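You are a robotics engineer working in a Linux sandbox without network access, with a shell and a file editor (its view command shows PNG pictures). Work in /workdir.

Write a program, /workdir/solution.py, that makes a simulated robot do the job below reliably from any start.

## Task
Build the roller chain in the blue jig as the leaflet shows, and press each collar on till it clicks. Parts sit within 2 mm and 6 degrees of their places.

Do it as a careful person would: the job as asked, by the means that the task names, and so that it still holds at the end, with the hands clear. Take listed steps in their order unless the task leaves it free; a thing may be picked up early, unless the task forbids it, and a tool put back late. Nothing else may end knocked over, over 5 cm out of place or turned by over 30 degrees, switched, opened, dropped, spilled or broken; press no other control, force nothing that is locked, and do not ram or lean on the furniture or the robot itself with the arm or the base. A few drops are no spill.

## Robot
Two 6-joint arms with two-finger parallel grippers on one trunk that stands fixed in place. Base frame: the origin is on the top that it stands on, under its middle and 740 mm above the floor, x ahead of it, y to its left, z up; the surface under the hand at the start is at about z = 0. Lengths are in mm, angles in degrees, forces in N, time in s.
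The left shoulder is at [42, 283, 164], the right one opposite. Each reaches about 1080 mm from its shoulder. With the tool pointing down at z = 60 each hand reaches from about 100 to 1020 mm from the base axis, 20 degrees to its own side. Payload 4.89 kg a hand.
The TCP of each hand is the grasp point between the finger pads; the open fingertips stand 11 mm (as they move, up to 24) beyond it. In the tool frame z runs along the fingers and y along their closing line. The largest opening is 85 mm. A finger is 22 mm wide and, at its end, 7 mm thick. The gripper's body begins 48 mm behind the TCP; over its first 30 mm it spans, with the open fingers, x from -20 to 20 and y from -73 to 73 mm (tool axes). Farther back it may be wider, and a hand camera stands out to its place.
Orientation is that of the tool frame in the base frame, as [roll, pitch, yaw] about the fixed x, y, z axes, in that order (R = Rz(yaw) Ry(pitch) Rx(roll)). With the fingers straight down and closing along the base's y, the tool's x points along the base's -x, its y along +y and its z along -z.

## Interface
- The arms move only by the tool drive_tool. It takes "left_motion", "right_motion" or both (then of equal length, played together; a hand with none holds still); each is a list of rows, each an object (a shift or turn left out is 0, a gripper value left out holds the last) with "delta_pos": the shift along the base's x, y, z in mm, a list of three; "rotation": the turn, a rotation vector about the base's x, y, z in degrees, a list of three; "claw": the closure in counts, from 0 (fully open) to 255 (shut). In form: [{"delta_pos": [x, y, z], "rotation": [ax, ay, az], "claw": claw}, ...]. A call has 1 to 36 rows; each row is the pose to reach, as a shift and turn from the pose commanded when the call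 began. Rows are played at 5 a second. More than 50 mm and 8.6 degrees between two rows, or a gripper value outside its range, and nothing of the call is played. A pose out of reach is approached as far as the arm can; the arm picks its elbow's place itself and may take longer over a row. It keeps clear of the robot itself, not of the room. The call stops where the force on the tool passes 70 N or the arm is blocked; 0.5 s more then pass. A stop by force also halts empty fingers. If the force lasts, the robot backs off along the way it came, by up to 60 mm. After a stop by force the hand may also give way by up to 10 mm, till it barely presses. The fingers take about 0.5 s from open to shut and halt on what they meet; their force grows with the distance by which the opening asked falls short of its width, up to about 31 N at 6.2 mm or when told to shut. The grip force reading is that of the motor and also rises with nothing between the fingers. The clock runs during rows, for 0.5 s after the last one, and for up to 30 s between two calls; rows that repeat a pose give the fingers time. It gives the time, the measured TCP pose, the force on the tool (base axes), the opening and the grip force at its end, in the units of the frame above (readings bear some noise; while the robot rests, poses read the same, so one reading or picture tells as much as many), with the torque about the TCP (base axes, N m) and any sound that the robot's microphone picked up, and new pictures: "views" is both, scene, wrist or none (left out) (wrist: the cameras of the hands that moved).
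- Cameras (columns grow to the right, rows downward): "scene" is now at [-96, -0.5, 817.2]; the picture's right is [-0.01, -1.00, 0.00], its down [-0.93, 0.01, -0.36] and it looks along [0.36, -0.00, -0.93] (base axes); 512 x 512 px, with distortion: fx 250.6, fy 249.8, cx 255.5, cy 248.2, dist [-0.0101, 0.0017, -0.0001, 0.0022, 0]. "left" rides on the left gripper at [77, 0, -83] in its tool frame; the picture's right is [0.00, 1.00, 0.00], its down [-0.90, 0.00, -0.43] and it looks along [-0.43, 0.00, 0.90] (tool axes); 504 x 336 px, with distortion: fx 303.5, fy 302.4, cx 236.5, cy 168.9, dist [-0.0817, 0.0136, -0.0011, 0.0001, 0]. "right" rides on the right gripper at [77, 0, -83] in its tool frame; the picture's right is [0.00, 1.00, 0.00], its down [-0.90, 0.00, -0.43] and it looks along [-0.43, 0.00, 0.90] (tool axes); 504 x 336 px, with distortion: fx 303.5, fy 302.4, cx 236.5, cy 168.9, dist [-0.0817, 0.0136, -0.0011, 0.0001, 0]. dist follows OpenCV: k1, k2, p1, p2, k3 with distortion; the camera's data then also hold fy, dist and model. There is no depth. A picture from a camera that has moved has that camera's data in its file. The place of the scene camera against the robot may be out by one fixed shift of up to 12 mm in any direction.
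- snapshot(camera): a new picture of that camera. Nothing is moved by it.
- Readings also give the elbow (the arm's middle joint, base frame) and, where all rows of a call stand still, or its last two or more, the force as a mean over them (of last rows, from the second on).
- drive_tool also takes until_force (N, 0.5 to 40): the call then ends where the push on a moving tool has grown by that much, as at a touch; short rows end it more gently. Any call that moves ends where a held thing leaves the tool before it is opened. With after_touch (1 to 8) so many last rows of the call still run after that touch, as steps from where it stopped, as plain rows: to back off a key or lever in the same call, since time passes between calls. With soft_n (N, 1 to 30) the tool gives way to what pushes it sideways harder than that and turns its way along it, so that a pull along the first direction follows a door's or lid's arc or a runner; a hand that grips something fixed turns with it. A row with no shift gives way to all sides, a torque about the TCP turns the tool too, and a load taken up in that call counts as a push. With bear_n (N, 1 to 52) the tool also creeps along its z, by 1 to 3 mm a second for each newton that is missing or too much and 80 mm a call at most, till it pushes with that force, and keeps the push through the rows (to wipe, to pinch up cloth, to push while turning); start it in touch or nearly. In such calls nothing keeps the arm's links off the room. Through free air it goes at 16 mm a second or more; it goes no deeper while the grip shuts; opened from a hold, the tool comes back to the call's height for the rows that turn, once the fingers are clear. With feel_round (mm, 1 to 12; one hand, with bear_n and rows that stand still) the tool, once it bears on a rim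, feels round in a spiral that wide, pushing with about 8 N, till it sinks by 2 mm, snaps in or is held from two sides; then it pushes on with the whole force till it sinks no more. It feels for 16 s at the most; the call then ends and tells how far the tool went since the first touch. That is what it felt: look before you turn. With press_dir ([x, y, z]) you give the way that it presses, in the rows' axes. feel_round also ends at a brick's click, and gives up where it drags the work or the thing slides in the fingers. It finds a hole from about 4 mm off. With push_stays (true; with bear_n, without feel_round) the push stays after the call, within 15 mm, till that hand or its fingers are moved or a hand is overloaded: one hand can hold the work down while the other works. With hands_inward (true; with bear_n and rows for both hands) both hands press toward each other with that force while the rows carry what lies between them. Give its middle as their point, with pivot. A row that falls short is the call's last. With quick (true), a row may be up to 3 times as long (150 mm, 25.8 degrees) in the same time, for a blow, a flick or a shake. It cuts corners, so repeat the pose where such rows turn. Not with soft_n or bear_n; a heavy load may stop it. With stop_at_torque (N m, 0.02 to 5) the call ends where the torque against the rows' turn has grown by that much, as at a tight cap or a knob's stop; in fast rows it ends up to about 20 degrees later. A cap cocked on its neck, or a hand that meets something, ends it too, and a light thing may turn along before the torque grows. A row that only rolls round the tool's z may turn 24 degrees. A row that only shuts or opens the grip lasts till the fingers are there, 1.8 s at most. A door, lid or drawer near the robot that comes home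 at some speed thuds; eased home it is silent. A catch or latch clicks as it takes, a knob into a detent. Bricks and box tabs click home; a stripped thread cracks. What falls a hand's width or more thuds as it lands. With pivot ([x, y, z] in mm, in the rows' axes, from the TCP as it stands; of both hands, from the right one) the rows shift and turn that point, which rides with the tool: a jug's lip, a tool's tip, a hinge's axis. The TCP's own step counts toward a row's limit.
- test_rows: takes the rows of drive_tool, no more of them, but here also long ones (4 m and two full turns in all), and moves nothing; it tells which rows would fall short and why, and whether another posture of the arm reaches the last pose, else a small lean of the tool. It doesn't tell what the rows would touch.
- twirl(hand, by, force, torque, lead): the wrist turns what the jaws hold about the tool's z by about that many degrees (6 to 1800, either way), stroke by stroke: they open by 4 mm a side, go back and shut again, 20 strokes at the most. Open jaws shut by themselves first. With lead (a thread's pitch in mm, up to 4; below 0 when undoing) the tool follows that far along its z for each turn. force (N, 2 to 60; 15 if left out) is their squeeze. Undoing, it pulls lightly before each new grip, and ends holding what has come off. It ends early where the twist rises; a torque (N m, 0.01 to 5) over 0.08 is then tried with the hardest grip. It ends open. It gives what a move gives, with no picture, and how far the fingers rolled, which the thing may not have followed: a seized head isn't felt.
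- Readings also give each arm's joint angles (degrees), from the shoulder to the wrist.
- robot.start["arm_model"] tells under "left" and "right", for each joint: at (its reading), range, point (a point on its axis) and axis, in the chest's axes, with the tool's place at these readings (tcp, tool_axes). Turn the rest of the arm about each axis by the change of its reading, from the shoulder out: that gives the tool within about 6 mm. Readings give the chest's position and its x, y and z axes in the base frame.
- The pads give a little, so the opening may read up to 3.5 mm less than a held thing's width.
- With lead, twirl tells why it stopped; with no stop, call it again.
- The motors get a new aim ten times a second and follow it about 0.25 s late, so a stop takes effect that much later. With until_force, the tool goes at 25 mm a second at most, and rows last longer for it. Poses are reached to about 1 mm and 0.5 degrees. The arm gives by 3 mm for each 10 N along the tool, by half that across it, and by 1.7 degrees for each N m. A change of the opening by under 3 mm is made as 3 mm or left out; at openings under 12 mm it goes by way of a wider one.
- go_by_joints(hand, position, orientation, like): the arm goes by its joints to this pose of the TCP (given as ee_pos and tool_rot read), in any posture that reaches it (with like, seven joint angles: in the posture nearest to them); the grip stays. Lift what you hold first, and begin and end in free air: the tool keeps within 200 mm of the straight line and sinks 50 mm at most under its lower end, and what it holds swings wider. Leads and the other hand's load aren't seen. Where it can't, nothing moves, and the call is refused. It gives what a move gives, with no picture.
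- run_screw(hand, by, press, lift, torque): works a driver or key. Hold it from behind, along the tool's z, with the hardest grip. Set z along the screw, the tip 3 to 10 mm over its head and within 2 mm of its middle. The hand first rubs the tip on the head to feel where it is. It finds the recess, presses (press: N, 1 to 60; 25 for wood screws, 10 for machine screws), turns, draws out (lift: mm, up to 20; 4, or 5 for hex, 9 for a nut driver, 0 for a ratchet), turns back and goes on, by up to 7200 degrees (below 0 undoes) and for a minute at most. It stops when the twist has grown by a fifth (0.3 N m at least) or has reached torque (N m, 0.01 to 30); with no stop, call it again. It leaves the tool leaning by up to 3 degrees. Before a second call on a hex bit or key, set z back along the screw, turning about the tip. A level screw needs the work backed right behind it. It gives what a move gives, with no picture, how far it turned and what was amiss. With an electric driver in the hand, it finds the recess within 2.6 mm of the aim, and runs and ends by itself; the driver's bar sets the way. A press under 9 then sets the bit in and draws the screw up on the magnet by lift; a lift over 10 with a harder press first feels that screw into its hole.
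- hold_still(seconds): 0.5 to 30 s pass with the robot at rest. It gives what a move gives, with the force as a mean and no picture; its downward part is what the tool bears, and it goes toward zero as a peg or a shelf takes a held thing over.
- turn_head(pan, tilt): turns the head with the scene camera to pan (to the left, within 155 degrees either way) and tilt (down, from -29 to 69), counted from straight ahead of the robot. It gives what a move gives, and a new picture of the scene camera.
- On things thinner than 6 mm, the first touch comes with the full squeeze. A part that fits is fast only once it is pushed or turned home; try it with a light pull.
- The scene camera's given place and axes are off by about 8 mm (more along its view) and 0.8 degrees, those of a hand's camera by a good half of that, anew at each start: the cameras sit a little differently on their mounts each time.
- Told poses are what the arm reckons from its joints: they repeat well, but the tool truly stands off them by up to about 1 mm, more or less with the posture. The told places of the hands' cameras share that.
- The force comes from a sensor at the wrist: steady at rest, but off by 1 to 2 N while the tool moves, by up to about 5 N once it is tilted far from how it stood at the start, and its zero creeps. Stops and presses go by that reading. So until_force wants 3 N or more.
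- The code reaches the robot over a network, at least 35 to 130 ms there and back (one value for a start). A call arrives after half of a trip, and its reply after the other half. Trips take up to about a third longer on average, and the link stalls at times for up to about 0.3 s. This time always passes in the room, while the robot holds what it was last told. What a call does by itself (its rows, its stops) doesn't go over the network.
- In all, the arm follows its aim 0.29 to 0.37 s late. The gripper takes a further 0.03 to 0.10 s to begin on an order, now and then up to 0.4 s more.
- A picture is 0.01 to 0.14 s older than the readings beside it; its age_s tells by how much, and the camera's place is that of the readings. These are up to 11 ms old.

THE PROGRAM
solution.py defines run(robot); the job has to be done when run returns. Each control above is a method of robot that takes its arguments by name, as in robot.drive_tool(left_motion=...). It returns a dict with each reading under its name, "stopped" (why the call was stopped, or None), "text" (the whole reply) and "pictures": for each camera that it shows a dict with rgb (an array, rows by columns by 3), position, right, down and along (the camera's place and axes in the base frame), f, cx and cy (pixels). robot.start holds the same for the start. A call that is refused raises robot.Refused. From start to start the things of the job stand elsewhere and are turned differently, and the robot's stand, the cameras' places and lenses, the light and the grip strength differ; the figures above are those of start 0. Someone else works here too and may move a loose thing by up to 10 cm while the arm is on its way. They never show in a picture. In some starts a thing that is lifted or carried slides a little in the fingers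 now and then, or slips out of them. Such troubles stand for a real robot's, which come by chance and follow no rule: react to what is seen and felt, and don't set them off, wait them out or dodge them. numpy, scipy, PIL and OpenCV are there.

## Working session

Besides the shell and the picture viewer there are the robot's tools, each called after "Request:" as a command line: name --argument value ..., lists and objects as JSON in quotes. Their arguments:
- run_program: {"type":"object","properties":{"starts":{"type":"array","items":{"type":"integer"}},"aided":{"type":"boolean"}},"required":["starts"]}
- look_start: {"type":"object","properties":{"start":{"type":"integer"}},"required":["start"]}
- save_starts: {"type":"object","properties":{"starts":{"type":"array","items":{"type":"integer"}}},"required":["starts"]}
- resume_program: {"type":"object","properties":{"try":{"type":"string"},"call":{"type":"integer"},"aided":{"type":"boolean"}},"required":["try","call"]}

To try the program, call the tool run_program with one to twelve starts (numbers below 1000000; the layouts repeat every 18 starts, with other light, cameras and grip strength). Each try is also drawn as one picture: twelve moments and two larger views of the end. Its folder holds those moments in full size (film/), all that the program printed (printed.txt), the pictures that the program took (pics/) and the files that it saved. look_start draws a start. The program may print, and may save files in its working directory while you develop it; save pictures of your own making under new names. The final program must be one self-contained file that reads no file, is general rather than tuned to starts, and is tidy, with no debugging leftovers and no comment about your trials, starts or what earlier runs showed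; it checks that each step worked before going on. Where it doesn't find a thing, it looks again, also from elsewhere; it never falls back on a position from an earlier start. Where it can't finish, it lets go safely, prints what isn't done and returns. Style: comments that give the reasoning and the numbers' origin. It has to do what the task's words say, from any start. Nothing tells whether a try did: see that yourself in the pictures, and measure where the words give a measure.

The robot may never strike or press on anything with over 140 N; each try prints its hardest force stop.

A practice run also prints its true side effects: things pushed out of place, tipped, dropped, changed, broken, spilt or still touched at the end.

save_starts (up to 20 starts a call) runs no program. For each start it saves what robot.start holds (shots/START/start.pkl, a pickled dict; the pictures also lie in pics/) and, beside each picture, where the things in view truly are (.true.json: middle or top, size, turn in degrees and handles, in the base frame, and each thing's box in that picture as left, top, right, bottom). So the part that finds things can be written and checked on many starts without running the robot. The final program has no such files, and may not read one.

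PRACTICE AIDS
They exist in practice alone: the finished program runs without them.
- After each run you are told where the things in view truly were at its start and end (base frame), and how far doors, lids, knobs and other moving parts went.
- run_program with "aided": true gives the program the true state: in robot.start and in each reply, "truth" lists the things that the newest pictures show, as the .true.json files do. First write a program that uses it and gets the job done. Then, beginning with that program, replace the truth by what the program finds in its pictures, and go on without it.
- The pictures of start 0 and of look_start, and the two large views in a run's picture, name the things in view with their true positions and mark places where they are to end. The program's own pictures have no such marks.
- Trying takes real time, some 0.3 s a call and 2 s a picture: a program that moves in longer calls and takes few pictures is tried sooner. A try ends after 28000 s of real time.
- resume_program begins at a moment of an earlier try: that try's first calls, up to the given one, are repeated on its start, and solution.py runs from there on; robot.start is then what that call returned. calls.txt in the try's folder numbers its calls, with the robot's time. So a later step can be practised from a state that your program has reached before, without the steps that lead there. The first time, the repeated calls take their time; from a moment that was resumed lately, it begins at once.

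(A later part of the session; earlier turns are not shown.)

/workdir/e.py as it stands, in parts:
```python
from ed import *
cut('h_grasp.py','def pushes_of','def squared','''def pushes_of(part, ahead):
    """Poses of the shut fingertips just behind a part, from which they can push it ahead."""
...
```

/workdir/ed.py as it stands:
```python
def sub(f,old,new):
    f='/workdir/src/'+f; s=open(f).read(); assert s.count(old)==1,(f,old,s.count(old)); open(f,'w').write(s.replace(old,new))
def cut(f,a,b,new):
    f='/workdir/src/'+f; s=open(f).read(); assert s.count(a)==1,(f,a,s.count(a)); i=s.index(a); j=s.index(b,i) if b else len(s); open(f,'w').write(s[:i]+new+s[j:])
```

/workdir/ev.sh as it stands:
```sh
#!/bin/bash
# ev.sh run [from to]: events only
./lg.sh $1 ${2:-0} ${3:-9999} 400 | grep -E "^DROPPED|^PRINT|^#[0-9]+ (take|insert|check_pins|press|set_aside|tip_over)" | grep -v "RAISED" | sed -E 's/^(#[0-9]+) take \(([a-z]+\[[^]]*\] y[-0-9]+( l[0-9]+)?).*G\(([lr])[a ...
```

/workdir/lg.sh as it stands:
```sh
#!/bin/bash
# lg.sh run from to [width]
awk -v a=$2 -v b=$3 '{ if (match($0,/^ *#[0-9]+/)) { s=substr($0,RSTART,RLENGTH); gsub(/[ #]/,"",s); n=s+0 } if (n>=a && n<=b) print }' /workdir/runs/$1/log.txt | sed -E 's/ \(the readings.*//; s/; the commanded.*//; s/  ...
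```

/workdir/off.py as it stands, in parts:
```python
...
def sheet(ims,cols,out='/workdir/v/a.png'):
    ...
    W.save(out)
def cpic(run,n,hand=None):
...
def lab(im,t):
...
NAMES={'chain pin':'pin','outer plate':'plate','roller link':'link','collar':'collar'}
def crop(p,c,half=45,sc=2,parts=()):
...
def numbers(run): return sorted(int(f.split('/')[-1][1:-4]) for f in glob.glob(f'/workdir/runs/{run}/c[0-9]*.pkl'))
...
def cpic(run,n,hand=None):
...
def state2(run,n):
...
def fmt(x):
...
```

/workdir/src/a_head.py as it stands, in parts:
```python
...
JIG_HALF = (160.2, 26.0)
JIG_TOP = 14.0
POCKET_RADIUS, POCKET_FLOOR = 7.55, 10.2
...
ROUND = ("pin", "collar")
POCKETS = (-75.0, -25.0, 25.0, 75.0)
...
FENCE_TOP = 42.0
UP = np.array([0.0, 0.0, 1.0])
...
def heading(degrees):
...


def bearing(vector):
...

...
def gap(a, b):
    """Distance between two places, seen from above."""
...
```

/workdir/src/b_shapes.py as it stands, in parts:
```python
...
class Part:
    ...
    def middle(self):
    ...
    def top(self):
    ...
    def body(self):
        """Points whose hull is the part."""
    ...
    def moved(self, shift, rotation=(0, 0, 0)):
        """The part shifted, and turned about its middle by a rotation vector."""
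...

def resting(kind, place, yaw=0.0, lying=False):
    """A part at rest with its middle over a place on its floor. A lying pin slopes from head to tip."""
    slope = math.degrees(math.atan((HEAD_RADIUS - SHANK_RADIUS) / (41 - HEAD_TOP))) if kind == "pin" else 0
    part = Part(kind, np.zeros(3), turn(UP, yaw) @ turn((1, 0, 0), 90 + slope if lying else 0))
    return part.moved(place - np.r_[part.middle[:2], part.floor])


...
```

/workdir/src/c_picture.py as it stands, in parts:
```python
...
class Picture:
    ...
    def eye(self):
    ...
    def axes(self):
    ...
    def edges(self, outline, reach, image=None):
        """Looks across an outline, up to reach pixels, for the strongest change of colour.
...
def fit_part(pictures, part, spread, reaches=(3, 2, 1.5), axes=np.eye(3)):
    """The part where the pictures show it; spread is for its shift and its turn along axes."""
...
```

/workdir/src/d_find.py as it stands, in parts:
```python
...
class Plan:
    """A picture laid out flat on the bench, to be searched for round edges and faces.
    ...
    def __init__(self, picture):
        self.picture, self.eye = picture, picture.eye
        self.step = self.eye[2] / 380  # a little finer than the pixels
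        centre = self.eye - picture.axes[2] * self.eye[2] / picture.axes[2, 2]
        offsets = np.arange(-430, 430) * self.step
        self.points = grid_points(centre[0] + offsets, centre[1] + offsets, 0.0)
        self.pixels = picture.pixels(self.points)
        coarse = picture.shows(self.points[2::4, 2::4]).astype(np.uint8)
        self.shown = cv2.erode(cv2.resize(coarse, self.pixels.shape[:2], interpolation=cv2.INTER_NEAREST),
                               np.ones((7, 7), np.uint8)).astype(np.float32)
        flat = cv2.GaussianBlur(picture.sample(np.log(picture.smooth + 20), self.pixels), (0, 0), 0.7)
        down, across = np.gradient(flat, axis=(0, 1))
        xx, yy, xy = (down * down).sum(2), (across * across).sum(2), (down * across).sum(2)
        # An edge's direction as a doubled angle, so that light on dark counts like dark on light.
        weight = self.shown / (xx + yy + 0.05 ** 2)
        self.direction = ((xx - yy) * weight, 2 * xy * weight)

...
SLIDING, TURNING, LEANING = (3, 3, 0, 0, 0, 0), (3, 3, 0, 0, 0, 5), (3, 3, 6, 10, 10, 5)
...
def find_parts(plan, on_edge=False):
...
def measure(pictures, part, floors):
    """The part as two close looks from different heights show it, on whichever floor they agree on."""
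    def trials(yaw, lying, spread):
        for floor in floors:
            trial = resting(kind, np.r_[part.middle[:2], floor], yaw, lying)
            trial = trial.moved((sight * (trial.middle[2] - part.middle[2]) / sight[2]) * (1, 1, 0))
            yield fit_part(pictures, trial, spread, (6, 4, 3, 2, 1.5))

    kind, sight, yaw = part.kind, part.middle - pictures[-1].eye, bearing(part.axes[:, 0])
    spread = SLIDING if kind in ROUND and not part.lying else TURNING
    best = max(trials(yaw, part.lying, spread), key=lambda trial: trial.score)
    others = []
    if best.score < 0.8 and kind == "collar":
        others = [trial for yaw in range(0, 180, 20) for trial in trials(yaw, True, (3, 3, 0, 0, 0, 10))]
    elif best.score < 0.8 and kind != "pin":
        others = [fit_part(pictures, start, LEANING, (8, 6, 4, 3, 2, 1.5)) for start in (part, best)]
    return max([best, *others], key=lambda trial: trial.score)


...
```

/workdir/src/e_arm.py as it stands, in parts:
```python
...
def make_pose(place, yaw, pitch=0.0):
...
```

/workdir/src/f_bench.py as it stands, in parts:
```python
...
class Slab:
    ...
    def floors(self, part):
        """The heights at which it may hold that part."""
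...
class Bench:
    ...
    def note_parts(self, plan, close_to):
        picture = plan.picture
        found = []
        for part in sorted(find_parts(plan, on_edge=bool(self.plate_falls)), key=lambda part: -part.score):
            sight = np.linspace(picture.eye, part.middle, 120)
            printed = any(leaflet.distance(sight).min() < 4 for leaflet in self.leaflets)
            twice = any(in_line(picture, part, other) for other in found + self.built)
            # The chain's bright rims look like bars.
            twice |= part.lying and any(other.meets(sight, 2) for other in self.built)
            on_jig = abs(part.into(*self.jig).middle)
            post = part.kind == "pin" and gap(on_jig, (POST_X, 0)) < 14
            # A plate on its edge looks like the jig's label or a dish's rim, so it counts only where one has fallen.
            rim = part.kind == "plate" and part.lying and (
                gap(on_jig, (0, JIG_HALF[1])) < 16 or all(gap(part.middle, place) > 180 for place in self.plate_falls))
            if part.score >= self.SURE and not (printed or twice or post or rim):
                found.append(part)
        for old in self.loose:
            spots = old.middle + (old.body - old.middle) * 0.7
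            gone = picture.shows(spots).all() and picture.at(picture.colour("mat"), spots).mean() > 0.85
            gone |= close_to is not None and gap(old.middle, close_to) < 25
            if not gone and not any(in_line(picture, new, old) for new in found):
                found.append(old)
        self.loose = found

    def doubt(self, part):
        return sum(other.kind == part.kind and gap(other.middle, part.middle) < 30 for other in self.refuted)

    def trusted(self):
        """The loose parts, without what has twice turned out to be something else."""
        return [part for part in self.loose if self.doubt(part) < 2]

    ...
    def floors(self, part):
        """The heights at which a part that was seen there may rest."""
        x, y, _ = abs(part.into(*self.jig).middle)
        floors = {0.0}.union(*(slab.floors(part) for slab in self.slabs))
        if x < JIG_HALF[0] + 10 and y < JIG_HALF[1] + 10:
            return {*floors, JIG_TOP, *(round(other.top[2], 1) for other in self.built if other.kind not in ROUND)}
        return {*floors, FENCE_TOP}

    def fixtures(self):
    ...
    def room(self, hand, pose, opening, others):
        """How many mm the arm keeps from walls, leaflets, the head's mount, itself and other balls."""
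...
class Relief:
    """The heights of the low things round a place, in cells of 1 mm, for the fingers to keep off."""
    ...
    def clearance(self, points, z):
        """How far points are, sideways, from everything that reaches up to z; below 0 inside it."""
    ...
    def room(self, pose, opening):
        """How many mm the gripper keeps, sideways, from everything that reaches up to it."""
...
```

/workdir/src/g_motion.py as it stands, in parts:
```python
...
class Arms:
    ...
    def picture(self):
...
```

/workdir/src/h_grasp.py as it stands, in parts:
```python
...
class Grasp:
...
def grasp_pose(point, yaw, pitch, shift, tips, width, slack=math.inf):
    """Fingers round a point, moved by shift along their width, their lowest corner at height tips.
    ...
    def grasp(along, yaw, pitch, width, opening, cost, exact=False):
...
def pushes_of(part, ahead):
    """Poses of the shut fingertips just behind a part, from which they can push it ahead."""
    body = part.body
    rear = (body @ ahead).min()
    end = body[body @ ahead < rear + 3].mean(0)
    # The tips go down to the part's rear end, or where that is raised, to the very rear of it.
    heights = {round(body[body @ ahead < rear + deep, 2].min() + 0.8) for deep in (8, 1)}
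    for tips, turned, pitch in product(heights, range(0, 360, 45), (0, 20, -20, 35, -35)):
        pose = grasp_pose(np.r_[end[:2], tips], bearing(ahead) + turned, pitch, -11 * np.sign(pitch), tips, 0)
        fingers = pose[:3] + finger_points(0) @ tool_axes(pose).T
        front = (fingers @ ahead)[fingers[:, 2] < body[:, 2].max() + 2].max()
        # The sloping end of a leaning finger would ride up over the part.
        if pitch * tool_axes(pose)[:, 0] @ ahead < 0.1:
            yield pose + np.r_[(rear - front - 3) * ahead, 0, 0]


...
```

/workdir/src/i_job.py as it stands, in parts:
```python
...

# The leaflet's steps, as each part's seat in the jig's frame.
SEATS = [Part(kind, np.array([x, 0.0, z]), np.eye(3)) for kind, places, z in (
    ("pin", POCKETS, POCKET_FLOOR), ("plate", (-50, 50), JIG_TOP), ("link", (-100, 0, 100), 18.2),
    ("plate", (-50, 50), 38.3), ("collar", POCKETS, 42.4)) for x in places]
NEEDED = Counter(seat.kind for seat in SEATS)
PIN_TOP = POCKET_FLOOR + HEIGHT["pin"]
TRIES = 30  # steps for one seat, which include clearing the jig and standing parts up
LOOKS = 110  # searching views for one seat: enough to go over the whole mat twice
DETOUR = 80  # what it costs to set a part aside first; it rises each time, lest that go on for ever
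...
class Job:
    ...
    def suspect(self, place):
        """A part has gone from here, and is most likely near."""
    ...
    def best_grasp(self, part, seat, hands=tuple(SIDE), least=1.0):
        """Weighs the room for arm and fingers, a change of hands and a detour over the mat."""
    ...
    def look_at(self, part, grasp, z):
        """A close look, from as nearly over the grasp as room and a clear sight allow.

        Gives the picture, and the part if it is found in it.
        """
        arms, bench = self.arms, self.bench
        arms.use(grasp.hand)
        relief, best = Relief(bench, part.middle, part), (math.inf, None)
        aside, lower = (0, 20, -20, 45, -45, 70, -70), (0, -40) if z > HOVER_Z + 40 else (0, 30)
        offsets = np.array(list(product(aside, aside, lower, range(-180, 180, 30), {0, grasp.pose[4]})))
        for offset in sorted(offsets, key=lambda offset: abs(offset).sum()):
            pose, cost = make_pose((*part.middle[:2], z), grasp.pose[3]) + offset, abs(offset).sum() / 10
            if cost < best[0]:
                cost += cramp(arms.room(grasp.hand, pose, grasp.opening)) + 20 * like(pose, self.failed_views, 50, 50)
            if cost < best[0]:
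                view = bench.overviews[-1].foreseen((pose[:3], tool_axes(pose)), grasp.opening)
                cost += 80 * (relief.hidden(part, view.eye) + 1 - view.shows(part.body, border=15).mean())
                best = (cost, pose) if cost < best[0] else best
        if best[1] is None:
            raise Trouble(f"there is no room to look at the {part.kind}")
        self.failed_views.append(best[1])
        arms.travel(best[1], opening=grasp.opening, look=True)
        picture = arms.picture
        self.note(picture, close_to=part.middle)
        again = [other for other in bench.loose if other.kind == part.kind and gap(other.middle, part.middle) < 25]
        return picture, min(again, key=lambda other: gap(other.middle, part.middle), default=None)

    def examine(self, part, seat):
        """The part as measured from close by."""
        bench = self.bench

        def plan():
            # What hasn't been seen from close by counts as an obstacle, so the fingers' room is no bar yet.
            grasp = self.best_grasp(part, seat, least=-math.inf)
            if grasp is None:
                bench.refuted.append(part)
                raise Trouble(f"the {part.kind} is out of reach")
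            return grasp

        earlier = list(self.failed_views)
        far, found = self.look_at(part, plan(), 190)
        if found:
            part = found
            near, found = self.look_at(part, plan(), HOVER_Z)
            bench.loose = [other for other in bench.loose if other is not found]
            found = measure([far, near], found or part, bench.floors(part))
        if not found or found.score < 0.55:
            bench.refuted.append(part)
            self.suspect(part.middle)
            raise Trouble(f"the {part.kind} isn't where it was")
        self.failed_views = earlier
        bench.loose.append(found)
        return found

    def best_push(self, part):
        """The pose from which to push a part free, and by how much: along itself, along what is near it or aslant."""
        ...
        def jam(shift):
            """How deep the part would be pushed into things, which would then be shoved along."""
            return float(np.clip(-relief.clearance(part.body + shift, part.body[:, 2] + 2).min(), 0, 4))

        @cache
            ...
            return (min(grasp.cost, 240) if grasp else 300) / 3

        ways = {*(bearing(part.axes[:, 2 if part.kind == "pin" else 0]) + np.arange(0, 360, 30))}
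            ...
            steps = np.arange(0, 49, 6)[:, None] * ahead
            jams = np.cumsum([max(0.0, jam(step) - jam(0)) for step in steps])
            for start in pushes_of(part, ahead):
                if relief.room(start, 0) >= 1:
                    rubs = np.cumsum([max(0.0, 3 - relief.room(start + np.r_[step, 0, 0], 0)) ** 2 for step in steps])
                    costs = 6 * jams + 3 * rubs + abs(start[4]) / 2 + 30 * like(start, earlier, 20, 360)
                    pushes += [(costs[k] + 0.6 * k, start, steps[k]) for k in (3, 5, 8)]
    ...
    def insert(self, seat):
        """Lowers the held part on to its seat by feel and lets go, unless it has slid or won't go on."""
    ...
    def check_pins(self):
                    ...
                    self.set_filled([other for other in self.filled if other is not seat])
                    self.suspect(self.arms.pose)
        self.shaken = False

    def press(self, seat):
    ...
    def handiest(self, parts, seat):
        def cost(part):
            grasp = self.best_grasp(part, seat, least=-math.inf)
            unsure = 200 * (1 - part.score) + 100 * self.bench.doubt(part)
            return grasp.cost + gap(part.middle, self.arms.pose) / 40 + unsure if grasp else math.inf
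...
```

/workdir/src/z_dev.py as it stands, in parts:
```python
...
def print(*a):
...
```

```bash
cd /workdir && cat > t53.py <<'E'
from off import *
run,n=sys.argv[1],int(sys.argv[2])
j=state2(run,n)
print([fmt(p) for p in j.bench.loose]); print('refuted',[fmt(p) for p in j.bench.refuted]); print(len(j.bench.built), j.looks_left)
ns=[k for k in numbers(run) if k<=n]
seen={}
for k in ns[-40:]:
    p,L=cpic(run,k)
    for t in L.get('truth',[]):
        if t['name'] in NAMES: seen[(t['name'],round(t['centre'][0]/8),round(t['centre'][1]/8))]=(k,t['name'],t['centre'],t['tilt'])
for v in seen.values():
    if abs(v[2][0]-265)>6: print(v)
E
python3 t53.py 040_start132 299; ./ev.sh 040_start132 0 271 | cut -c1-160
```

```text
['collar[183.0, -95.2, 8.5] y0 l0 s1.00', 'collar[464.7, 207.6, 8.5] y0 l0 s1.00', 'collar[153.6, -34.5, 8.5] y0 l0 s1.00', 'collar[209.4, 230.1, 8.5] y0 l0 s1.00']
refuted ['plate[299.7, -210.6, 9.8] y-91 l10 s0.90', 'plate[299.2, -209.2, 1.8] y89 l29 s0.80']
10 88
(253, 'outer plate', [185.0, -347.0, 18.0], 0)
(295, 'outer plate', [299.0, -210.0, 9.0], 137)
(295, 'collar', [180.0, -93.0, 5.0], 0)
(292, 'collar', [148.0, -37.0, 5.0], 0)
(262, 'outer plate', [149.0, -220.0, 2.0], 0)
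(292, 'collar', [463.0, 210.0, 5.0], 0)
(292, 'collar', [204.0, 232.0, 5.0], 0)
#26 take collar[271.2, -37.8, 8.5] y0 r 270, 0 o27.0 c0 rough
#30 set_aside
#35 take pin[329.7, -107.7, 22.2] y-0 r 270, 0 o24.0 c0 E
#41 IN pin -75
#46 take pin[354.9, -143.7, 22.2] y-0 r 270, 0 o24.0 c0 E
#52 IN pin -25
#57 take pin[367, -73.8, 22.1] y0 r 270, 0 o24.0 c0 E
#63 IN pin 25
#68 take pin[150.8, 188.3, 22.1] y0 r 270, 0 o24.0 c0 E
#74 IN pin 75
#79 take plate[316.9, -355.7, 18.2] y85 r 265.8, -0 o31 c2 E
DROPPED plate []
  ! the part slipped out of the fingers.
#90 check_pins
#98 take plate[272.2, -352.4, 18.2] y86 l -94.2, -0 o31 c2 E
DROPPED plate [([229, -350, 18], -94, 0), ([273, -351, 18], -94, 0), ([304, -301, 17], -93, 11)]
  ! the part slipped out of the fingers.
#106 check_pins
#112 take plate[272.3, -351, 18.2] y-94 l 85.7, -0 o31 c22 E
DROPPED plate [([299, -210, 10], -91, 135)]
  ! the plate isn't on its seat.
#142 check_pins
#150 take plate[228.3, -350.5, 18.2] y-94 l -94.2, -0 o31 c24 E
#156 IN plate -50
#161 take plate[303.7, -300.7, 17.4] y-93 l11 l 266.7, 11.1 o31 c80 rough
DROPPED plate [([303, -300, 17], -93, 12)]
  ! the part slipped out of the fingers.
#175 take plate[299.9, -309.1, 32.2] y86 l 87.1, -11.3 o31 c80 rough
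#179 set_aside
#184 take plate[420, -364.4, 2.2] y87 l 86.8, -0 o31 c0 E
#190 IN plate 50
#195 take link[369.3, -6.1, 10.2] y96 l 96, -0 o31 c0 E
#201 IN link -100
#206 take link[382.6, -242.1, 10.1] y-86 l 94.2, -0 o31 c0 E
#212 IN link 0
#217 take link[315.9, -241.4, 10.2] y74 l -16.7, 0 o85 c103 rough
  ! the part slipped out of the fingers.
#230 take link[393.4, -286.4, 10.1] y-114 l -113.8, -0 o31 c0 E
#236 IN link 100
      2   ! the plate isn't where it was.
#256 take plate[184.3, -346.5, 18.2] y-94 l -94.2, -25 o33.0 c135 rough
#260 set_aside
#265 take plate[148.1, -220, 2.2] y-94 l -92.7, -0 o31 c0 E
#271 IN plate -50
```

```bash
cd /workdir && ./lg.sh 040_start132 236 252 230 | grep -v "^   #" | head -30; ./lg.sh 040_start132 295 300 230
```

```text
#236 sits (link[100, 0, 28.4] y0 s1.00) -> True
#236 insert (link[100, 0, 28.4] y0 s1.00) -> None
#236 handiest ((plate[299.7, -210.6, 9.8] y-91 l10 s0.90), None) -> plate[299.7, -210.6, 9.8] y-91 l10 s0.90
#237 look_at (plate[299.7, -210.6, 9.8] y-91 l10 s0.90, G(left [295.8, -210.5, 22.5, -1.1, 14.4] o85 c30 rough), 190) -> (pic, None)
#237 take (plate[299.7, -210.6, 9.8] y-91 l10 s0.90, None) RAISED Trouble("the plate isn't where it was")
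PRINT Trying again, as the plate isn't where it was.
#243 handiest ((plate[299.2, -209.2, 1.8] y89 l29 s0.80), None) -> plate[299.2, -209.2, 1.8] y89 l29 s0.80
#244 look_at (plate[299.2, -209.2, 1.8] y89 l29 s0.80, G(left [299.2, -212.3, 18.8, 269.2, 10.5] o31 c48 rough), 190) -> (pic, None)
#244 take (plate[299.2, -209.2, 1.8] y89 l29 s0.80, None) RAISED Trouble("the plate isn't where it was")
PRINT Trying again, as the plate isn't where it was.
#251 handiest ((plate[184.3, -346.5, 18.2] y-94 s0.99), plate[-50, 0, 40.4] y0 s1.00) -> plate[184.3, -346.5, 18.2] y-94 s0.99
#252 look_at (plate[184.3, -346.5, 18.2] y-94 s0.99, G(left [186.2, -319.8, 41.8, -94.1, -25] o33.0 c135 rough), 190) -> (pic, plate[184.7, -347.5, 18.2] y-94 s0.93)
   #295 t1112 l n5 [299.7, -209.7, 90.4] y-180 w85.1   PIC
#295 look_at (plate[300, -210, 9.8] y90 l12 s0.91, G(left [303.6, -210, 23.9, 179.8, 17.3] o85 c115 rough), 90.00) -> (pic, plate[299.2, -210.3, 9] y-91 l9 s0.85)
#295 measure  -> plate[299.8, -209.8, 10.1] y-86 l8 s0.66
   #296 t1119 l n11 [302.1, -209.7, 40.5] y-176 w85.1
   #297 t1121 l n7 [302.5, -209.3, 21.4] y-176 w85.1 F[2, -3.4, 0.7] TOUCH
   #298 t1123 l n4 [312.1, -208.9, 32.6] y-176 w32.6
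#298 take (plate[296.4, -211.9, 6.6] y-89 l40 s0.90, plate[50, 0, 40.4] y0 s1.00) -> plate[5.6, 0, 25] y90 l142 s0.66 G(left [302.1, -209.6, 21, 183.8, -41.6] o85 c149 rough)
   #299 t1124 l n20 [302.7, -209.7, 81.4] y-176 w0.0  TOUCH  stopped in row 3 (left hand): the held thing left the tool
#299 set_aside () RAISED Slipped('the part slipped out of the fingers')
PRINT Trying again, as the part slipped out of the fingers.
   #300 t1125 l n3 [302.4, -209.8, 89.9] y-176 w0.0
```

```bash
cd /workdir && cat > t54.py <<'E'
from off import *
run='040_start132'
P=[cpic(run,n)[0] for n in (294,295)]
part=[q for q in find_parts(Plan(P[1])) if q.kind=='plate' and q.score>.8][0]
print(fmt(part))
ims=[]
for roll in (0,-45,-30,30,45):
    base=resting('plate',np.r_[part.middle[:2],0],bearing(part.axes[:,0]))
    s=base.moved(np.zeros(3),base.axes[:,0]*roll); s=s.moved((part.middle[2]-s.middle[2])*UP)
    for reach in ((8,6,4,3,2,1.5),):
        f=fit_part(P,s,LEANING,reach); print(roll,fmt(f),f.axes[:,2],f.floor)
        ims+= [crop(p,f.middle,70,3,[f]) for p in P[1:]]
sheet(ims,3)
E
python3 t54.py
```

```text
plate[299.2, -210.3, 9.0] y-91 l9 s0.85
0 plate[299.3, -209.9, 9.1] y-87 l7 s0.64 [0.08 0.09 0.99] 3.462083906372177
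-45 plate[298.6, -210.1, 9.8] y-90 l42 s0.90 [0.67 0.   0.75] 0.2142101636291054
-30 plate[298.6, -210.1, 9.8] y-90 l42 s0.90 [ 0.66 -0.    0.75] 0.22517525214158507
30 plate[299.6, -209.8, 9.8] y-87 l7 s0.65 [0.04 0.12 0.99] 3.4128597233432245
45 plate[299.9, -210.2, 9.9] y-90 l10 s0.45 [-0.17  0.01  0.98] 5.488988935475302
```

View /workdir/v/a.png

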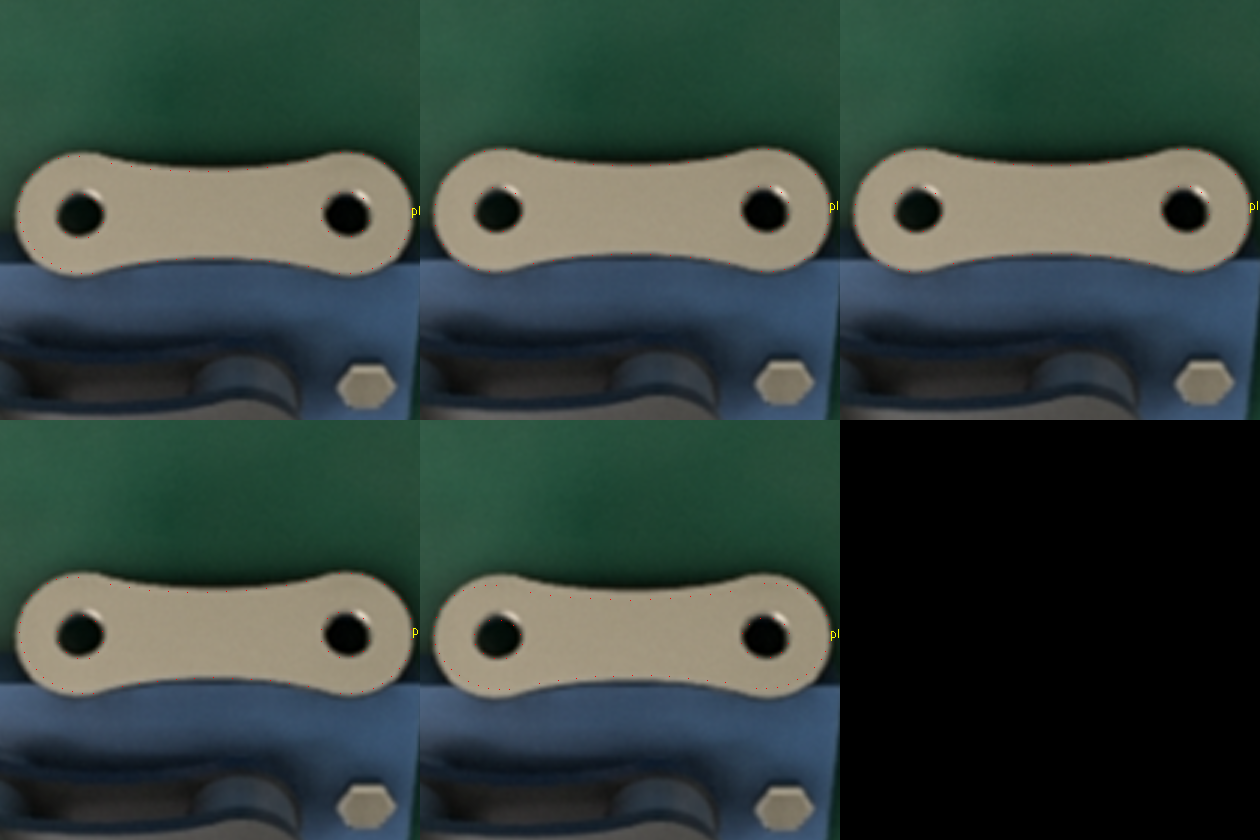

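```bash
cd /workdir && cat > p1.py <<'E'
from ed import *
sub('d_find.py','''        centre = self.eye - picture.axes[2] * self.eye[2] / picture.axes[2, 2]
''','''        # It is centred where the camera looks, but no more than 45 degrees out.
        centre = self.eye + picture.axes[2] * self.eye[2] / max(-picture.axes[2, 2], math.sqrt(0.5))
''')
sub('d_find.py','''        others = [fit_part(pictures, start, LEANING, (8, 6, 4, 3, 2, 1.5)) for start in (part, best)]
''','''        # A roll changes the outline so little that a fit finds it only from near by.
        starts = [best, *(part.moved(0, roll * part.axes[:, 0]) for roll in (0, 35, -35))]
        others = [fit_part(pictures, start, LEANING, (8, 6, 4, 3, 2, 1.5)) for start in starts]
''')
E
python3 p1.py; python3 - <<'E'
import sys; sys.path.insert(0,'/workdir')
from off import *
run='040_start132'
P=[cpic(run,n)[0] for n in (294,295)]
j=state2(run,299)
part=[q for q in find_parts(Plan(P[1])) if q.kind=='plate' and q.score>.8][0]
f=measure(P,part,j.bench.floors(part)); print(fmt(f))
j.bench.loose.append(f); j.failed_grasps=[]
print(fmt(j.best_grasp(f,SEATS[10])))
j.bench.loose.remove(f); print(j.best_push(f))
E
./lg.sh 040_start137 380 425 230 | head -70
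```

```text
plate[298.6, -210.1, 9.8] y-90 l42 s0.90
G(left [305.9, -210.1, 18.0, 180.1, -41.8] o85 c102 rough)
(array([ 300.57, -155.23,   28.6 ,    0.07,  -20.  ]), array([  0.02, -18.  ,   0.  ]))
   #380 t1194 r n7 [183, -153.8, 25.9] y90 w26.3 F[-0.3, 1.1, 0.9]
   #381 t1196 r n4 [183, -153.8, 25.9] y90 w16.9
#381 take (collar[186.9, -152.9, 8.5] y0 s1.00, collar[-75, 0, 46.9] y0 s1.00) -> collar[-0, 0, 21.4] y-90 l180 s1.00 G(right [183.3, -153.7, 26.1, 90, 0] o27.0 c8 E)
DROPPED collar [([356, -308, 5], -173, 0)]
   #383 t1200 r n11 [265.1, -315.7, 94] y120 w0.0  TOUCH PIC
   #384 t1202 r n3 [265.1, -315.7, 94] y120 w0.0
   #385 t1203 r n3 [264.9, -315.6, 89.8] y120 w26.6   PIC
#385 sits (collar[-75, 0, 46.9] y0 s1.00) -> False
#385 insert (collar[-75, 0, 46.9] y0 s1.00) RAISED Slipped("the collar isn't on its seat")
PRINT Trying again, as the collar isn't on its seat.
   #386 t1204 r n3 [264.9, -315.6, 89.8] y120 w26.6
#386 check_pins () -> None
#386 handiest ((collar[118.2, -229.5, 8.5] y0 s1.00, collar[174.4, -213.2, 8.5] y0 s1.00, collar[358.3, -314.6, 8.5] y0 s1.00, collar[320.1, -494.8, 8.5] y0 s0.89, collar[344.6, -485.3, 8.5] y0 s0.84), collar[-75, 0, 46.9] y0 s1.0
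   #387 t1211 r n6 [358.5, -314.7, 190] y120 w26.6   PIC
#387 look_at (collar[358.3, -314.6, 8.5] y0 s1.00, G(right [358.3, -314.6, 30.1, 120, 0] o27.0 c80 rough), 190) -> (pic, collar[357.6, -310.7, 8.5] y0 s1.00)
   #388 t1217 r n5 [357.5, -310.4, 89.3] y120 w26.6   PIC
#388 look_at (collar[357.6, -310.7, 8.5] y0 s1.00, G(right [357.6, -310.7, 30.1, 120, 0] o27.0 c80 rough), 90.00) -> (pic, collar[357.9, -311.3, 8.5] y0 s1.00)
#388 measure  -> collar[356.3, -308.6, 4.5] y0 s1.00
   #389 t1222 r n5 [355.9, -308.8, 50.4] y120 w26.6
   #390 t1224 r n7 [356.2, -308.9, 25.8] y120 w26.6 F[0, 1.5, 1.2]
   #391 t1226 r n4 [356.2, -308.9, 25.8] y120 w16.9
#391 take (collar[358.3, -314.6, 8.5] y0 s1.00, collar[-75, 0, 46.9] y0 s1.00) -> collar[-0.2, 0, 21.3] y-60 l180 s1.00 G(right [356.3, -308.6, 26.1, 120, 0] o27.0 c8 E)
   #392 t1228 r n9 [265.2, -316.2, 93.6] y150 w16.9   PIC
#392 has_slid () -> False
   #393 t1229 r n3 [264.9, -316.2, 85.3] y150 w16.9
   #394 t1232 r n9 [266.2, -315.8, 69.2] y150 w16.9 F[0.2, 1.5, 2.4] TOUCH
   #395 t1233 r n4 [266.2, -315.8, 69.2] y150 w26.6
   #396 t1235 r n3 [265.7, -315.8, 89.9] y150 w26.6
   #397 t1236 r n3 [265.7, -315.7, 89.8] y150 w26.6   PIC
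#397 sits (collar[-75, 0, 46.9] y0 s1.00) -> True
#397 insert (collar[-75, 0, 46.9] y0 s1.00) -> None
   #398 t1238 r n8 [264.4, -316, 85.6] y120 w10.8
   #399 t1242 r n18 [265.7, -316.4, 75.4] y120 w10.8 F[0.6, 2, 4.1] TOUCH  heard: snap
   #400 t1244 r n3 [264.7, -315.6, 89.2] y120 w10.8
#400 press (collar[-75, 0, 46.9] y0 s1.00) -> None
#400 handiest ((collar[118.2, -229.5, 8.5] y0 s1.00, collar[174.4, -213.2, 8.5] y0 s1.00, collar[320.1, -494.8, 8.5] y0 s0.89, collar[344.6, -485.3, 8.5] y0 s0.84), collar[-25, 0, 46.9] y0 s1.00) -> collar[174.4, -213.2, 8.5] y0 s
   #401 t1250 r n11 [174.5, -213.8, 190.2] y90 w24.8   PIC
#401 look_at (collar[174.4, -213.2, 8.5] y0 s1.00, G(right [174.4, -204.4, 31.4, 90, 8] o25.0 c97 rough), 190) -> (pic, collar[174.6, -214.1, 8.5] y0 s1.00)
   #402 t1255 r n5 [174.7, -214.5, 90.3] y90 w24.8   PIC
#402 look_at (collar[174.6, -214.1, 8.5] y0 s1.00, G(right [174.6, -205.2, 31.4, 90, 8] o25.0 c96 rough), 90.00) -> (pic, collar[174.2, -214.6, 8.5] y0 s1.00)
#402 measure  -> collar[174.2, -212.5, 4.5] y0 s1.00
   #403 t1260 r n6 [174.2, -204.2, 51.5] y90 w24.8
   #404 t1262 r n7 [174.3, -204.2, 28] y90 w24.8 F[-0.3, 0.6, 0.9]
   #405 t1264 r n4 [174.3, -204.2, 28] y90 w16.9
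#405 take (collar[174.4, -213.2, 8.5] y0 s1.00, collar[-25, 0, 46.9] y0 s1.00) -> collar[4.9, 0, 24.4] y-90 l172 s1.00 G(right [174.2, -203.6, 27.4, 90, 8] o25.0 c96 rough)
   #406 t1267 r n11 [179.7, -140.6, 42.2] y90 w16.9
   #407 t1269 r n11 [179.8, -140.1, 27.8] y90 w16.9 F[-0.4, 0.7, 1.7] TOUCH
   #408 t1270 r n4 [179.8, -140.1, 27.7] y90 w24.5
   #409 t1272 r n4 [179.7, -140.3, 89.7] y90 w24.5
#409 set_aside () -> None
#409 handiest ((collar[254.9, -284.5, 8.5] y0 s1.00), None) -> collar[254.9, -284.5, 8.5] y0 s1.00
   #410 t1276 r n7 [254.7, -284.2, 189.7] y75 w24.5   PIC
#410 look_at (collar[254.9, -284.5, 8.5] y0 s1.00, G(right [257.2, -276, 31.4, 75, 8] o25.0 c62 rough), 190) -> (pic, collar[250.4, -282.2, 8.5] y0 s1.00)
   #411 t1282 r n5 [251, -282.1, 90.2] y75 w24.5   PIC
#411 look_at (collar[250.4, -282.2, 8.5] y0 s1.00, G(right [252.7, -273.7, 31.4, 75, 8] o25.0 c62 rough), 90.00) -> (pic, collar[251.3, -280.2, 8.5] y0 s1.00)
#411 measure  -> collar[249.3, -284.5, 18.5] y0 s0.69
   #412 t1288 r n13 [227.4, -273.1, 65.9] y15 w0.0
   #413 t1290 r n7 [227.1, -273.2, 41.8] y15 w0.0 F[0.1, 0.6, -0.1]
   #414 t1292 r n6 [242.9, -281.9, 41.4] y15 w0.0 F[-3.1, 1.2, 1.1]
   #415 t1294 r n3 [241.9, -281.4, 41.4] y15 w0.0
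   #416 t1295 r n4 [241.2, -281.2, 89.9] y15 w0.0
#416 nudge (collar[249.3, -284.5, 18.5] y0 s0.69) -> None
#416 take (collar[254.9, -284.5, 8.5] y0 s1.00, None) RAISED Trouble('the collar had to be pushed free')
PRINT Trying again, as the collar had to be pushed free.
   #417 t1297 r n3 [241.3, -281.2, 89.9] y15 w0.0
#417 handiest ((collar[257.1, -289, 18.5] y0 s0.69), None) -> collar[257.1, -289, 18.5] y0 s0.69
   #418 t1300 r n5 [257, -289.1, 189.9] y15 w24.8   PIC
#418 look_at (collar[257.1, -289, 18.5] y0 s0.69, G(right [265.6, -286.8, 41.4, 15, 8] o25.0 c61 rough), 190) -> (pic, collar[255.3, -284.7, 8.5] y0 s1.00)
   #419 t1306 r n5 [255.5, -284.9, 89.6] y15 w24.8   PIC
#419 look_at (collar[255.3, -284.7, 8.5] y0 s1.00, G(right [263.8, -282.4, 31.4, 15, 8] o25.0 c61 rough), 90.00) -> (pic, collar[256.8, -284.6, 8.5] y0 s1.00)
```

```bash
cd /workdir && python3 - <<'E'
from off import *
run='040_start137'; last={}
for k in numbers(run):
    if k>425: break
    p,L=cpic(run,k)
    C=[(t['centre'],t['tilt']) for t in L.get('truth',[]) if t['name']=='collar']
    for c in C:
        key=tuple(np.round(np.array(c[0])/6))
        if key not in last: print(k,c)
        last[key]=k
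ims=[]
for k in (410,411,418,419):
    p,L=cpic(run,k); ims.append(lab(crop(p,(251,-285,23),60,3),k))
sheet(ims,4)
E
./ev.sh 040_start137 300 425 | cut -c1-200
```

```text
3 ([263.0, -155.0, 19.0], 0)
5 ([233.0, -353.0, 8.0], 90)
5 ([174.0, -211.0, 5.0], 0)
5 ([240.0, -265.0, 19.0], 0)
31 ([183.0, -153.0, 5.0], 180)
47 ([356.0, -308.0, 5.0], 0)
64 ([116.0, -228.0, 5.0], 180)
385 ([250.0, -284.0, 21.0], 19)
392 ([264.0, -316.0, 73.0], 1)
397 ([265.0, -315.0, 48.0], 0)
410 ([180.0, -148.0, 5.0], 0)
418 ([251.0, -285.0, 23.0], 90)
  ! the plate isn't on its seat.
#302 check_pins
#307 take plate[322.1, -308.7, 2.2] y-90 l 0, 0 o85 c103 rough
#311 set_aside
#316 take plate[371.9, -211.1, 2.2] y-90 l -90.1, -0 o31 c0 E
DROPPED plate [([265, -290, 16], -90, 0)]
  ! the plate isn't on its seat.
#322 check_pins
#327 take plate[352, -227.2, 2.2] y92 l -88.4, -0 o31 c0 E
#333 IN plate -50
#342 take plate[244, -561.4, 18.2] y109 r -70.9, 5 o33.0 c115 rough
#346 set_aside
#351 take plate[387.9, -387.8, 2.2] y-71 r -72.5, -0 o31 c0 E
  ! the part slipped out of the fingers.
#354 check_pins
  ! the plate had to be pushed free.
#370 take plate[388.1, -396.6, 2.2] y107 r 109.7, -0 o31 c0 E
#376 IN plate 50
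#381 take collar[186.9, -152.9, 8.5] y0 r 90, 0 o27.0 c8 E
DROPPED collar [([356, -308, 5], -173, 0)]
  ! the collar isn't on its seat.
#386 check_pins
#391 take collar[358.3, -314.6, 8.5] y0 r 120, 0 o27.0 c8 E
#397 IN collar -75
#400 press
#405 take collar[174.4, -213.2, 8.5] y0 r 90, 8 o25.0 c96 rough
#409 set_aside
  ! the collar had to be pushed free.
      3   ! there is no room to take the collar.
```

View /workdir/v/a.png

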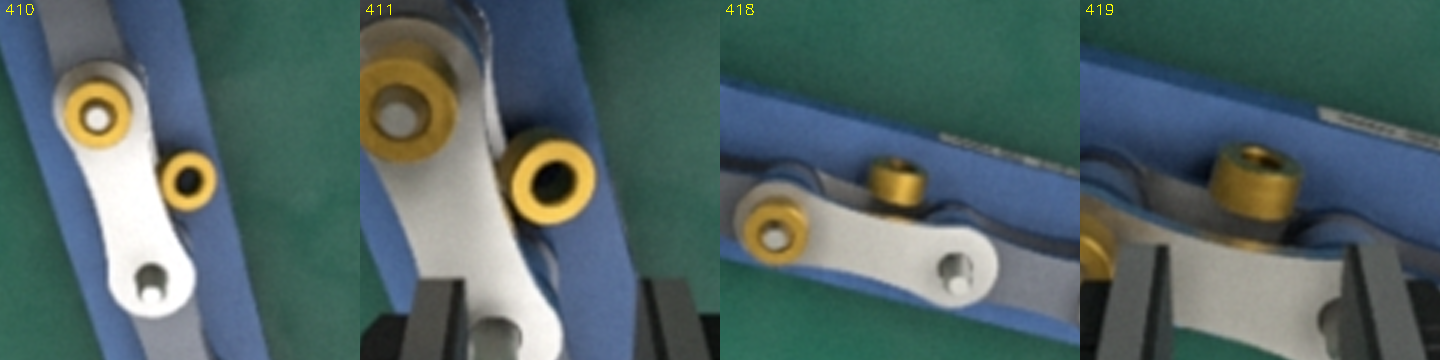

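```bash
cd /workdir && cat > p2.py <<'E'
from ed import *
# floors inside the jig
sub('f_bench.py','''        floors = {0.0}.union(*(slab.floors(part) for slab in self.slabs))
        if x < JIG_HALF[0] + 10 and y < JIG_HALF[1] + 10:
            return {*floors, JIG_TOP, *(round(other.top[2], 1) for other in self.built if other.kind not in ROUND)}
        return {*floors, FENCE_TOP}
''','''        outside = max(x - JIG_HALF[0], y - JIG_HALF[1])
        beside = {0.0}.union(*(slab.floors(part) for slab in self.slabs))
        on_jig = {JIG_TOP, *(round(other.top[2], 1) for other in self.built if other.kind not in ROUND)}
        # While its height is unknown, its place may be 10 mm out.
        return on_jig if outside < -10 else on_jig | beside if outside < 10 else beside | {FENCE_TOP}
''')
# kinds that are all built in
sub('f_bench.py','''        found = []
        for part in sorted(find_parts''','''        found, left = [], NEEDED - Counter(part.kind for part in self.built)
        for part in sorted(find_parts''')
sub('f_bench.py','''            if part.score >= self.SURE and not (printed''','''            if part.score >= self.SURE and left[part.kind] and not (printed''')
sub('i_job.py','''# The leaflet's steps, as each part's seat in the jig's frame.
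SEATS = [Part(kind, np.array([x, 0.0, z]), np.eye(3)) for kind, places, z in (
    ("pin", POCKETS, POCKET_FLOOR), ("plate", (-50, 50), JIG_TOP), ("link", (-100, 0, 100), 18.2),
    ("plate", (-50, 50), 38.3), ("collar", POCKETS, 42.4)) for x in places]
NEEDED = Counter(seat.kind for seat in SEATS)
''','')
sub('b_shapes.py','''def resting(kind''','''# The leaflet's steps, as each part's seat in the jig's frame.
SEATS = [Part(kind, np.array([x, 0.0, z]), np.eye(3)) for kind, places, z in (
    ("pin", POCKETS, POCKET_FLOOR), ("plate", (-50, 50), JIG_TOP), ("link", (-100, 0, 100), 18.2),
    ("plate", (-50, 50), 38.3), ("collar", POCKETS, 42.4)) for x in places]
NEEDED = Counter(seat.kind for seat in SEATS)


def resting(kind''')
# doubts are cleared by a good look
sub('i_job.py','''        self.failed_views = earlier
        bench.loose.append(found)
''','''        self.failed_views = earlier
        bench.refuted = [other for other in bench.refuted if other not in bench.doubts(found)]
        bench.loose.append(found)
''')
sub('f_bench.py','''    def doubt(self, part):
        return sum(other.kind == part.kind and gap(other.middle, part.middle) < 30 for other in self.refuted)
''','''    def doubts(self, part):
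        return [other for other in self.refuted if other.kind == part.kind and gap(other.middle, part.middle) < 30]
''')
sub('f_bench.py','if self.doubt(part) < 2]','if len(self.doubts(part)) < 2]')
sub('i_job.py','100 * self.bench.doubt(part)','100 * len(self.bench.doubts(part))')
# fresh looks after a slip
sub('i_job.py','''                    self.suspect(self.arms.pose)
                    self.shaken |=''','''                    self.suspect(self.arms.pose)
                    self.looks_left = max(self.looks_left, LOOKS // 2)
                    self.shaken |=''')
# leaning looks
sub('i_job.py','''            pose, cost = make_pose((*part.middle[:2], z), grasp.pose[3]) + offset, abs(offset).sum() / 10
''','''            pose = make_pose((*part.middle[:2], z), grasp.pose[3]) + offset
            # A leaning camera shows the part small and near the picture's edge.
            cost = abs(offset).sum() / 10 + abs(offset[4]) / 2
''')
# pushes beside the middle
sub('h_grasp.py','''    for tips, turned, pitch in product(heights, range(0, 360, 45), (0, 20, -20, 35, -35)):
        pose = grasp_pose(np.r_[end[:2], tips], bearing(ahead) + turned, pitch, -11 * np.sign(pitch), tips, 0)
''','''    # Upright tips, which are 15 mm thick together, can also push with one of their edges.
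    stances = [*product((0, 20, -20, 35, -35), (0,)), (0, 6), (0, -6)]
    for tips, turned, (pitch, aside) in product(heights, range(0, 360, 45), stances):
        spot = np.r_[end[:2], tips] + aside * np.cross(UP, ahead)
        pose = grasp_pose(spot, bearing(ahead) + turned, pitch, -11 * np.sign(pitch), tips, 0)
''')
E
python3 p2.py && grep -n "doubt" src/*.py t*.py off.py | grep -v "^t[0-9]" ; python3 - <<'E'
import sys; sys.path.insert(0,'/workdir')
from off import *
run='040_start137'
for n,ks in ((416,(410,411)),(419,(418,419))):
    j=state2(run,n); P=[cpic(run,k)[0] for k in ks]
    part=min([q for q in find_parts(Plan(P[1])) if q.kind=='collar'],key=lambda q:gap(q.middle,(251,-285)))
    f=measure(P,part,j.bench.floors(part)); print(fmt(part),j.bench.floors(part),fmt(f),f.axes[:,2])
    j.bench.loose=[q for q in j.bench.loose if gap(q.middle,f.middle)>20]; j.nudges=[]
    j.bench.loose.append(f); print(fmt(j.best_grasp(f,None)))
    j.bench.loose.remove(f); t0=time.time(); print(j.best_push(f),time.time()-t0)
E
```

```text
src/f_bench.py:161:    def doubts(self, part):
src/f_bench.py:166:        return [part for part in self.loose if len(self.doubts(part)) < 2]
src/i_job.py:226:        bench.refuted = [other for other in bench.refuted if other not in bench.doubts(found)]
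src/i_job.py:455:            unsure = 200 * (1 - part.score) + 100 * len(self.bench.doubts(part))
collar[251.3, -280.2, 8.5] y0 l0 s1.00 {np.float64(38.5), np.float64(18.3), np.float64(42.6), 14.0} collar[249.3, -284.5, 18.5] y0 l0 s0.69 [-0. -0.  1.]
None
(array([ 227.  , -273.33,   41.6 ,   15.  ,   20.  ]), array([15.59, -9.  ,  0.  ])) 0.4826972484588623
collar[256.8, -284.6, 8.5] y0 l0 s1.00 {np.float64(38.5), np.float64(18.3), np.float64(42.6), 14.0} collar[250.8, -284.9, 22.4] y92 l90 s0.54 [1.   0.04 0.  ]
None
(array([ 228.72, -271.25,   44.6 ,   17.26,   20.  ]), array([15.93, -8.38,  0.  ])) 0.7045516967773438
```

```bash
cd /workdir && cat > p3.py <<'E'
from ed import *
sub('i_job.py','''            return float(np.clip(-relief.clearance(part.body + shift, part.body[:, 2] + 2).min(), 0, 4))
''','''            return max(0.0, -relief.clearance(part.body + shift, part.body[:, 2] + 2).min())
''')
sub('i_job.py','''np.cumsum([max(0.0, jam(step) - jam(0)) for step in steps])''','''np.cumsum(np.clip([jam(step) - jam(0) for step in steps], 0, 4))''')
E
python3 p3.py; cat > t55.py <<'E'
from off import *
run='040_start137'
for n,ks in ((416,(410,411)),(419,(418,419))):
    j=state2(run,n); P=[cpic(run,k)[0] for k in ks]
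    part=min([q for q in find_parts(Plan(P[1])) if q.kind=='collar'],key=lambda q:gap(q.middle,(251,-285)))
    f=measure(P,part,j.bench.floors(part)); print(fmt(part),j.bench.floors(part),fmt(f),f.axes[:,2])
    j.bench.loose=[q for q in j.bench.loose if gap(q.middle,f.middle)>20]; j.nudges=[]
    j.bench.loose.append(f); print(fmt(j.best_grasp(f,None)))
    j.bench.loose.remove(f); t0=time.time(); print(j.best_push(f),time.time()-t0)
    R=Relief(j.bench,f.middle,f,by_feel=False)
    for ang in (90,-90):
        print(ang,sorted([(round(R.room(s,0),1),s.round(0).tolist()) for s in pushes_of(f,heading(ang))])[-3:])
E
python3 t55.py
```

```text
collar[251.3, -280.2, 8.5] y0 l0 s1.00 {np.float64(38.5), np.float64(18.3), np.float64(42.6), 14.0} collar[249.3, -284.5, 18.5] y0 l0 s0.69 [-0. -0.  1.]
None
(array([ 227.  , -273.33,   41.6 ,   15.  ,   20.  ]), array([15.59, -9.  ,  0.  ])) 0.4931528568267822
90 [(-5.0, [243.0, -307.0, 39.0, 270.0, 0.0]), (-1.0, [243.0, -311.0, 39.0, 180.0, 0.0]), (-1.0, [243.0, -311.0, 39.0, 360.0, 0.0])]
-90 [(-5.0, [247.0, -258.0, 42.0, 180.0, -20.0]), (-1.0, [243.0, -258.0, 39.0, 0.0, 0.0]), (-1.0, [243.0, -258.0, 39.0, 180.0, 0.0])]
collar[256.8, -284.6, 8.5] y0 l0 s1.00 {np.float64(38.5), np.float64(18.3), np.float64(42.6), 14.0} collar[250.8, -284.9, 22.4] y92 l90 s0.54 [1.   0.04 0.  ]
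None
(array([ 228.72, -271.25,   44.6 ,   17.26,   20.  ]), array([15.93, -8.38,  0.  ])) 0.6655528545379639
90 [(-3.0, [245.0, -311.0, 39.0, 360.0, 0.0]), (-3.0, [245.0, -311.0, 44.0, 180.0, 0.0]), (-3.0, [245.0, -311.0, 44.0, 360.0, 0.0])]
-90 [(-3.0, [245.0, -258.0, 39.0, 180.0, 0.0]), (-3.0, [245.0, -258.0, 44.0, 0.0, 0.0]), (-3.0, [245.0, -258.0, 44.0, 180.0, 0.0])]
```

```bash
cd /workdir && cat > p4.py <<'E'
from ed import *
sub('h_grasp.py','''    """Poses of the shut fingertips just behind a part, from which they can push it ahead."""
''','''    """Poses of the shut fingertips just behind a part, from which they can push it ahead, each with a cost."""
''')
sub('h_grasp.py','''    stances = [*product((0, 20, -20, 35, -35), (0,)), (0, 6), (0, -6)]
''','''    stances = [*product((0, 20, -20, 35, -35), (0,)), *product((0,), (5, -5, 9, -9))]
''')
sub('h_grasp.py','''            yield pose + np.r_[(rear - front - 3) * ahead, 0, 0]
''','''            yield pose + np.r_[(rear - front - 3) * ahead, 0, 0], abs(pitch) / 2 + aside ** 2 / 3
''')
sub('i_job.py','for start in pushes_of(part, ahead):','for start, cost in pushes_of(part, ahead):')
sub('i_job.py','costs = 6 * jams + 3 * rubs + abs(start[4]) / 2 + 30','costs = cost + 6 * jams + 3 * rubs + 30')
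E
python3 p4.py; sed -i 's/for s in pushes_of/for s,_ in pushes_of/' t55.py; python3 t55.py
```

```text
collar[251.3, -280.2, 8.5] y0 l0 s1.00 {np.float64(38.5), np.float64(18.3), np.float64(42.6), 14.0} collar[249.3, -284.5, 18.5] y0 l0 s0.69 [-0. -0.  1.]
None
(array([ 227.  , -273.33,   41.6 ,   15.  ,   20.  ]), array([15.59, -9.  ,  0.  ])) 0.48656415939331055
90 [(-2.0, [244.0, -311.0, 39.0, 360.0, 0.0]), (2.0, [240.0, -311.0, 39.0, 180.0, 0.0]), (2.0, [240.0, -311.0, 39.0, 360.0, 0.0])]
-90 [(-2.0, [244.0, -258.0, 39.0, 180.0, 0.0]), (2.0, [240.0, -258.0, 39.0, 0.0, 0.0]), (2.0, [240.0, -258.0, 39.0, 180.0, 0.0])]
collar[256.8, -284.6, 8.5] y0 l0 s1.00 {np.float64(38.5), np.float64(18.3), np.float64(42.6), 14.0} collar[250.8, -284.9, 22.4] y92 l90 s0.54 [1.   0.04 0.  ]
None
(array([ 228.72, -271.25,   44.6 ,   17.26,   20.  ]), array([15.93, -8.38,  0.  ])) 0.7905087471008301
90 [(0.0, [242.0, -311.0, 39.0, 360.0, 0.0]), (0.0, [242.0, -311.0, 44.0, 180.0, 0.0]), (0.0, [242.0, -311.0, 44.0, 360.0, 0.0])]
-90 [(0.0, [242.0, -258.0, 39.0, 180.0, 0.0]), (0.0, [242.0, -258.0, 44.0, 0.0, 0.0]), (0.0, [242.0, -258.0, 44.0, 180.0, 0.0])]
```

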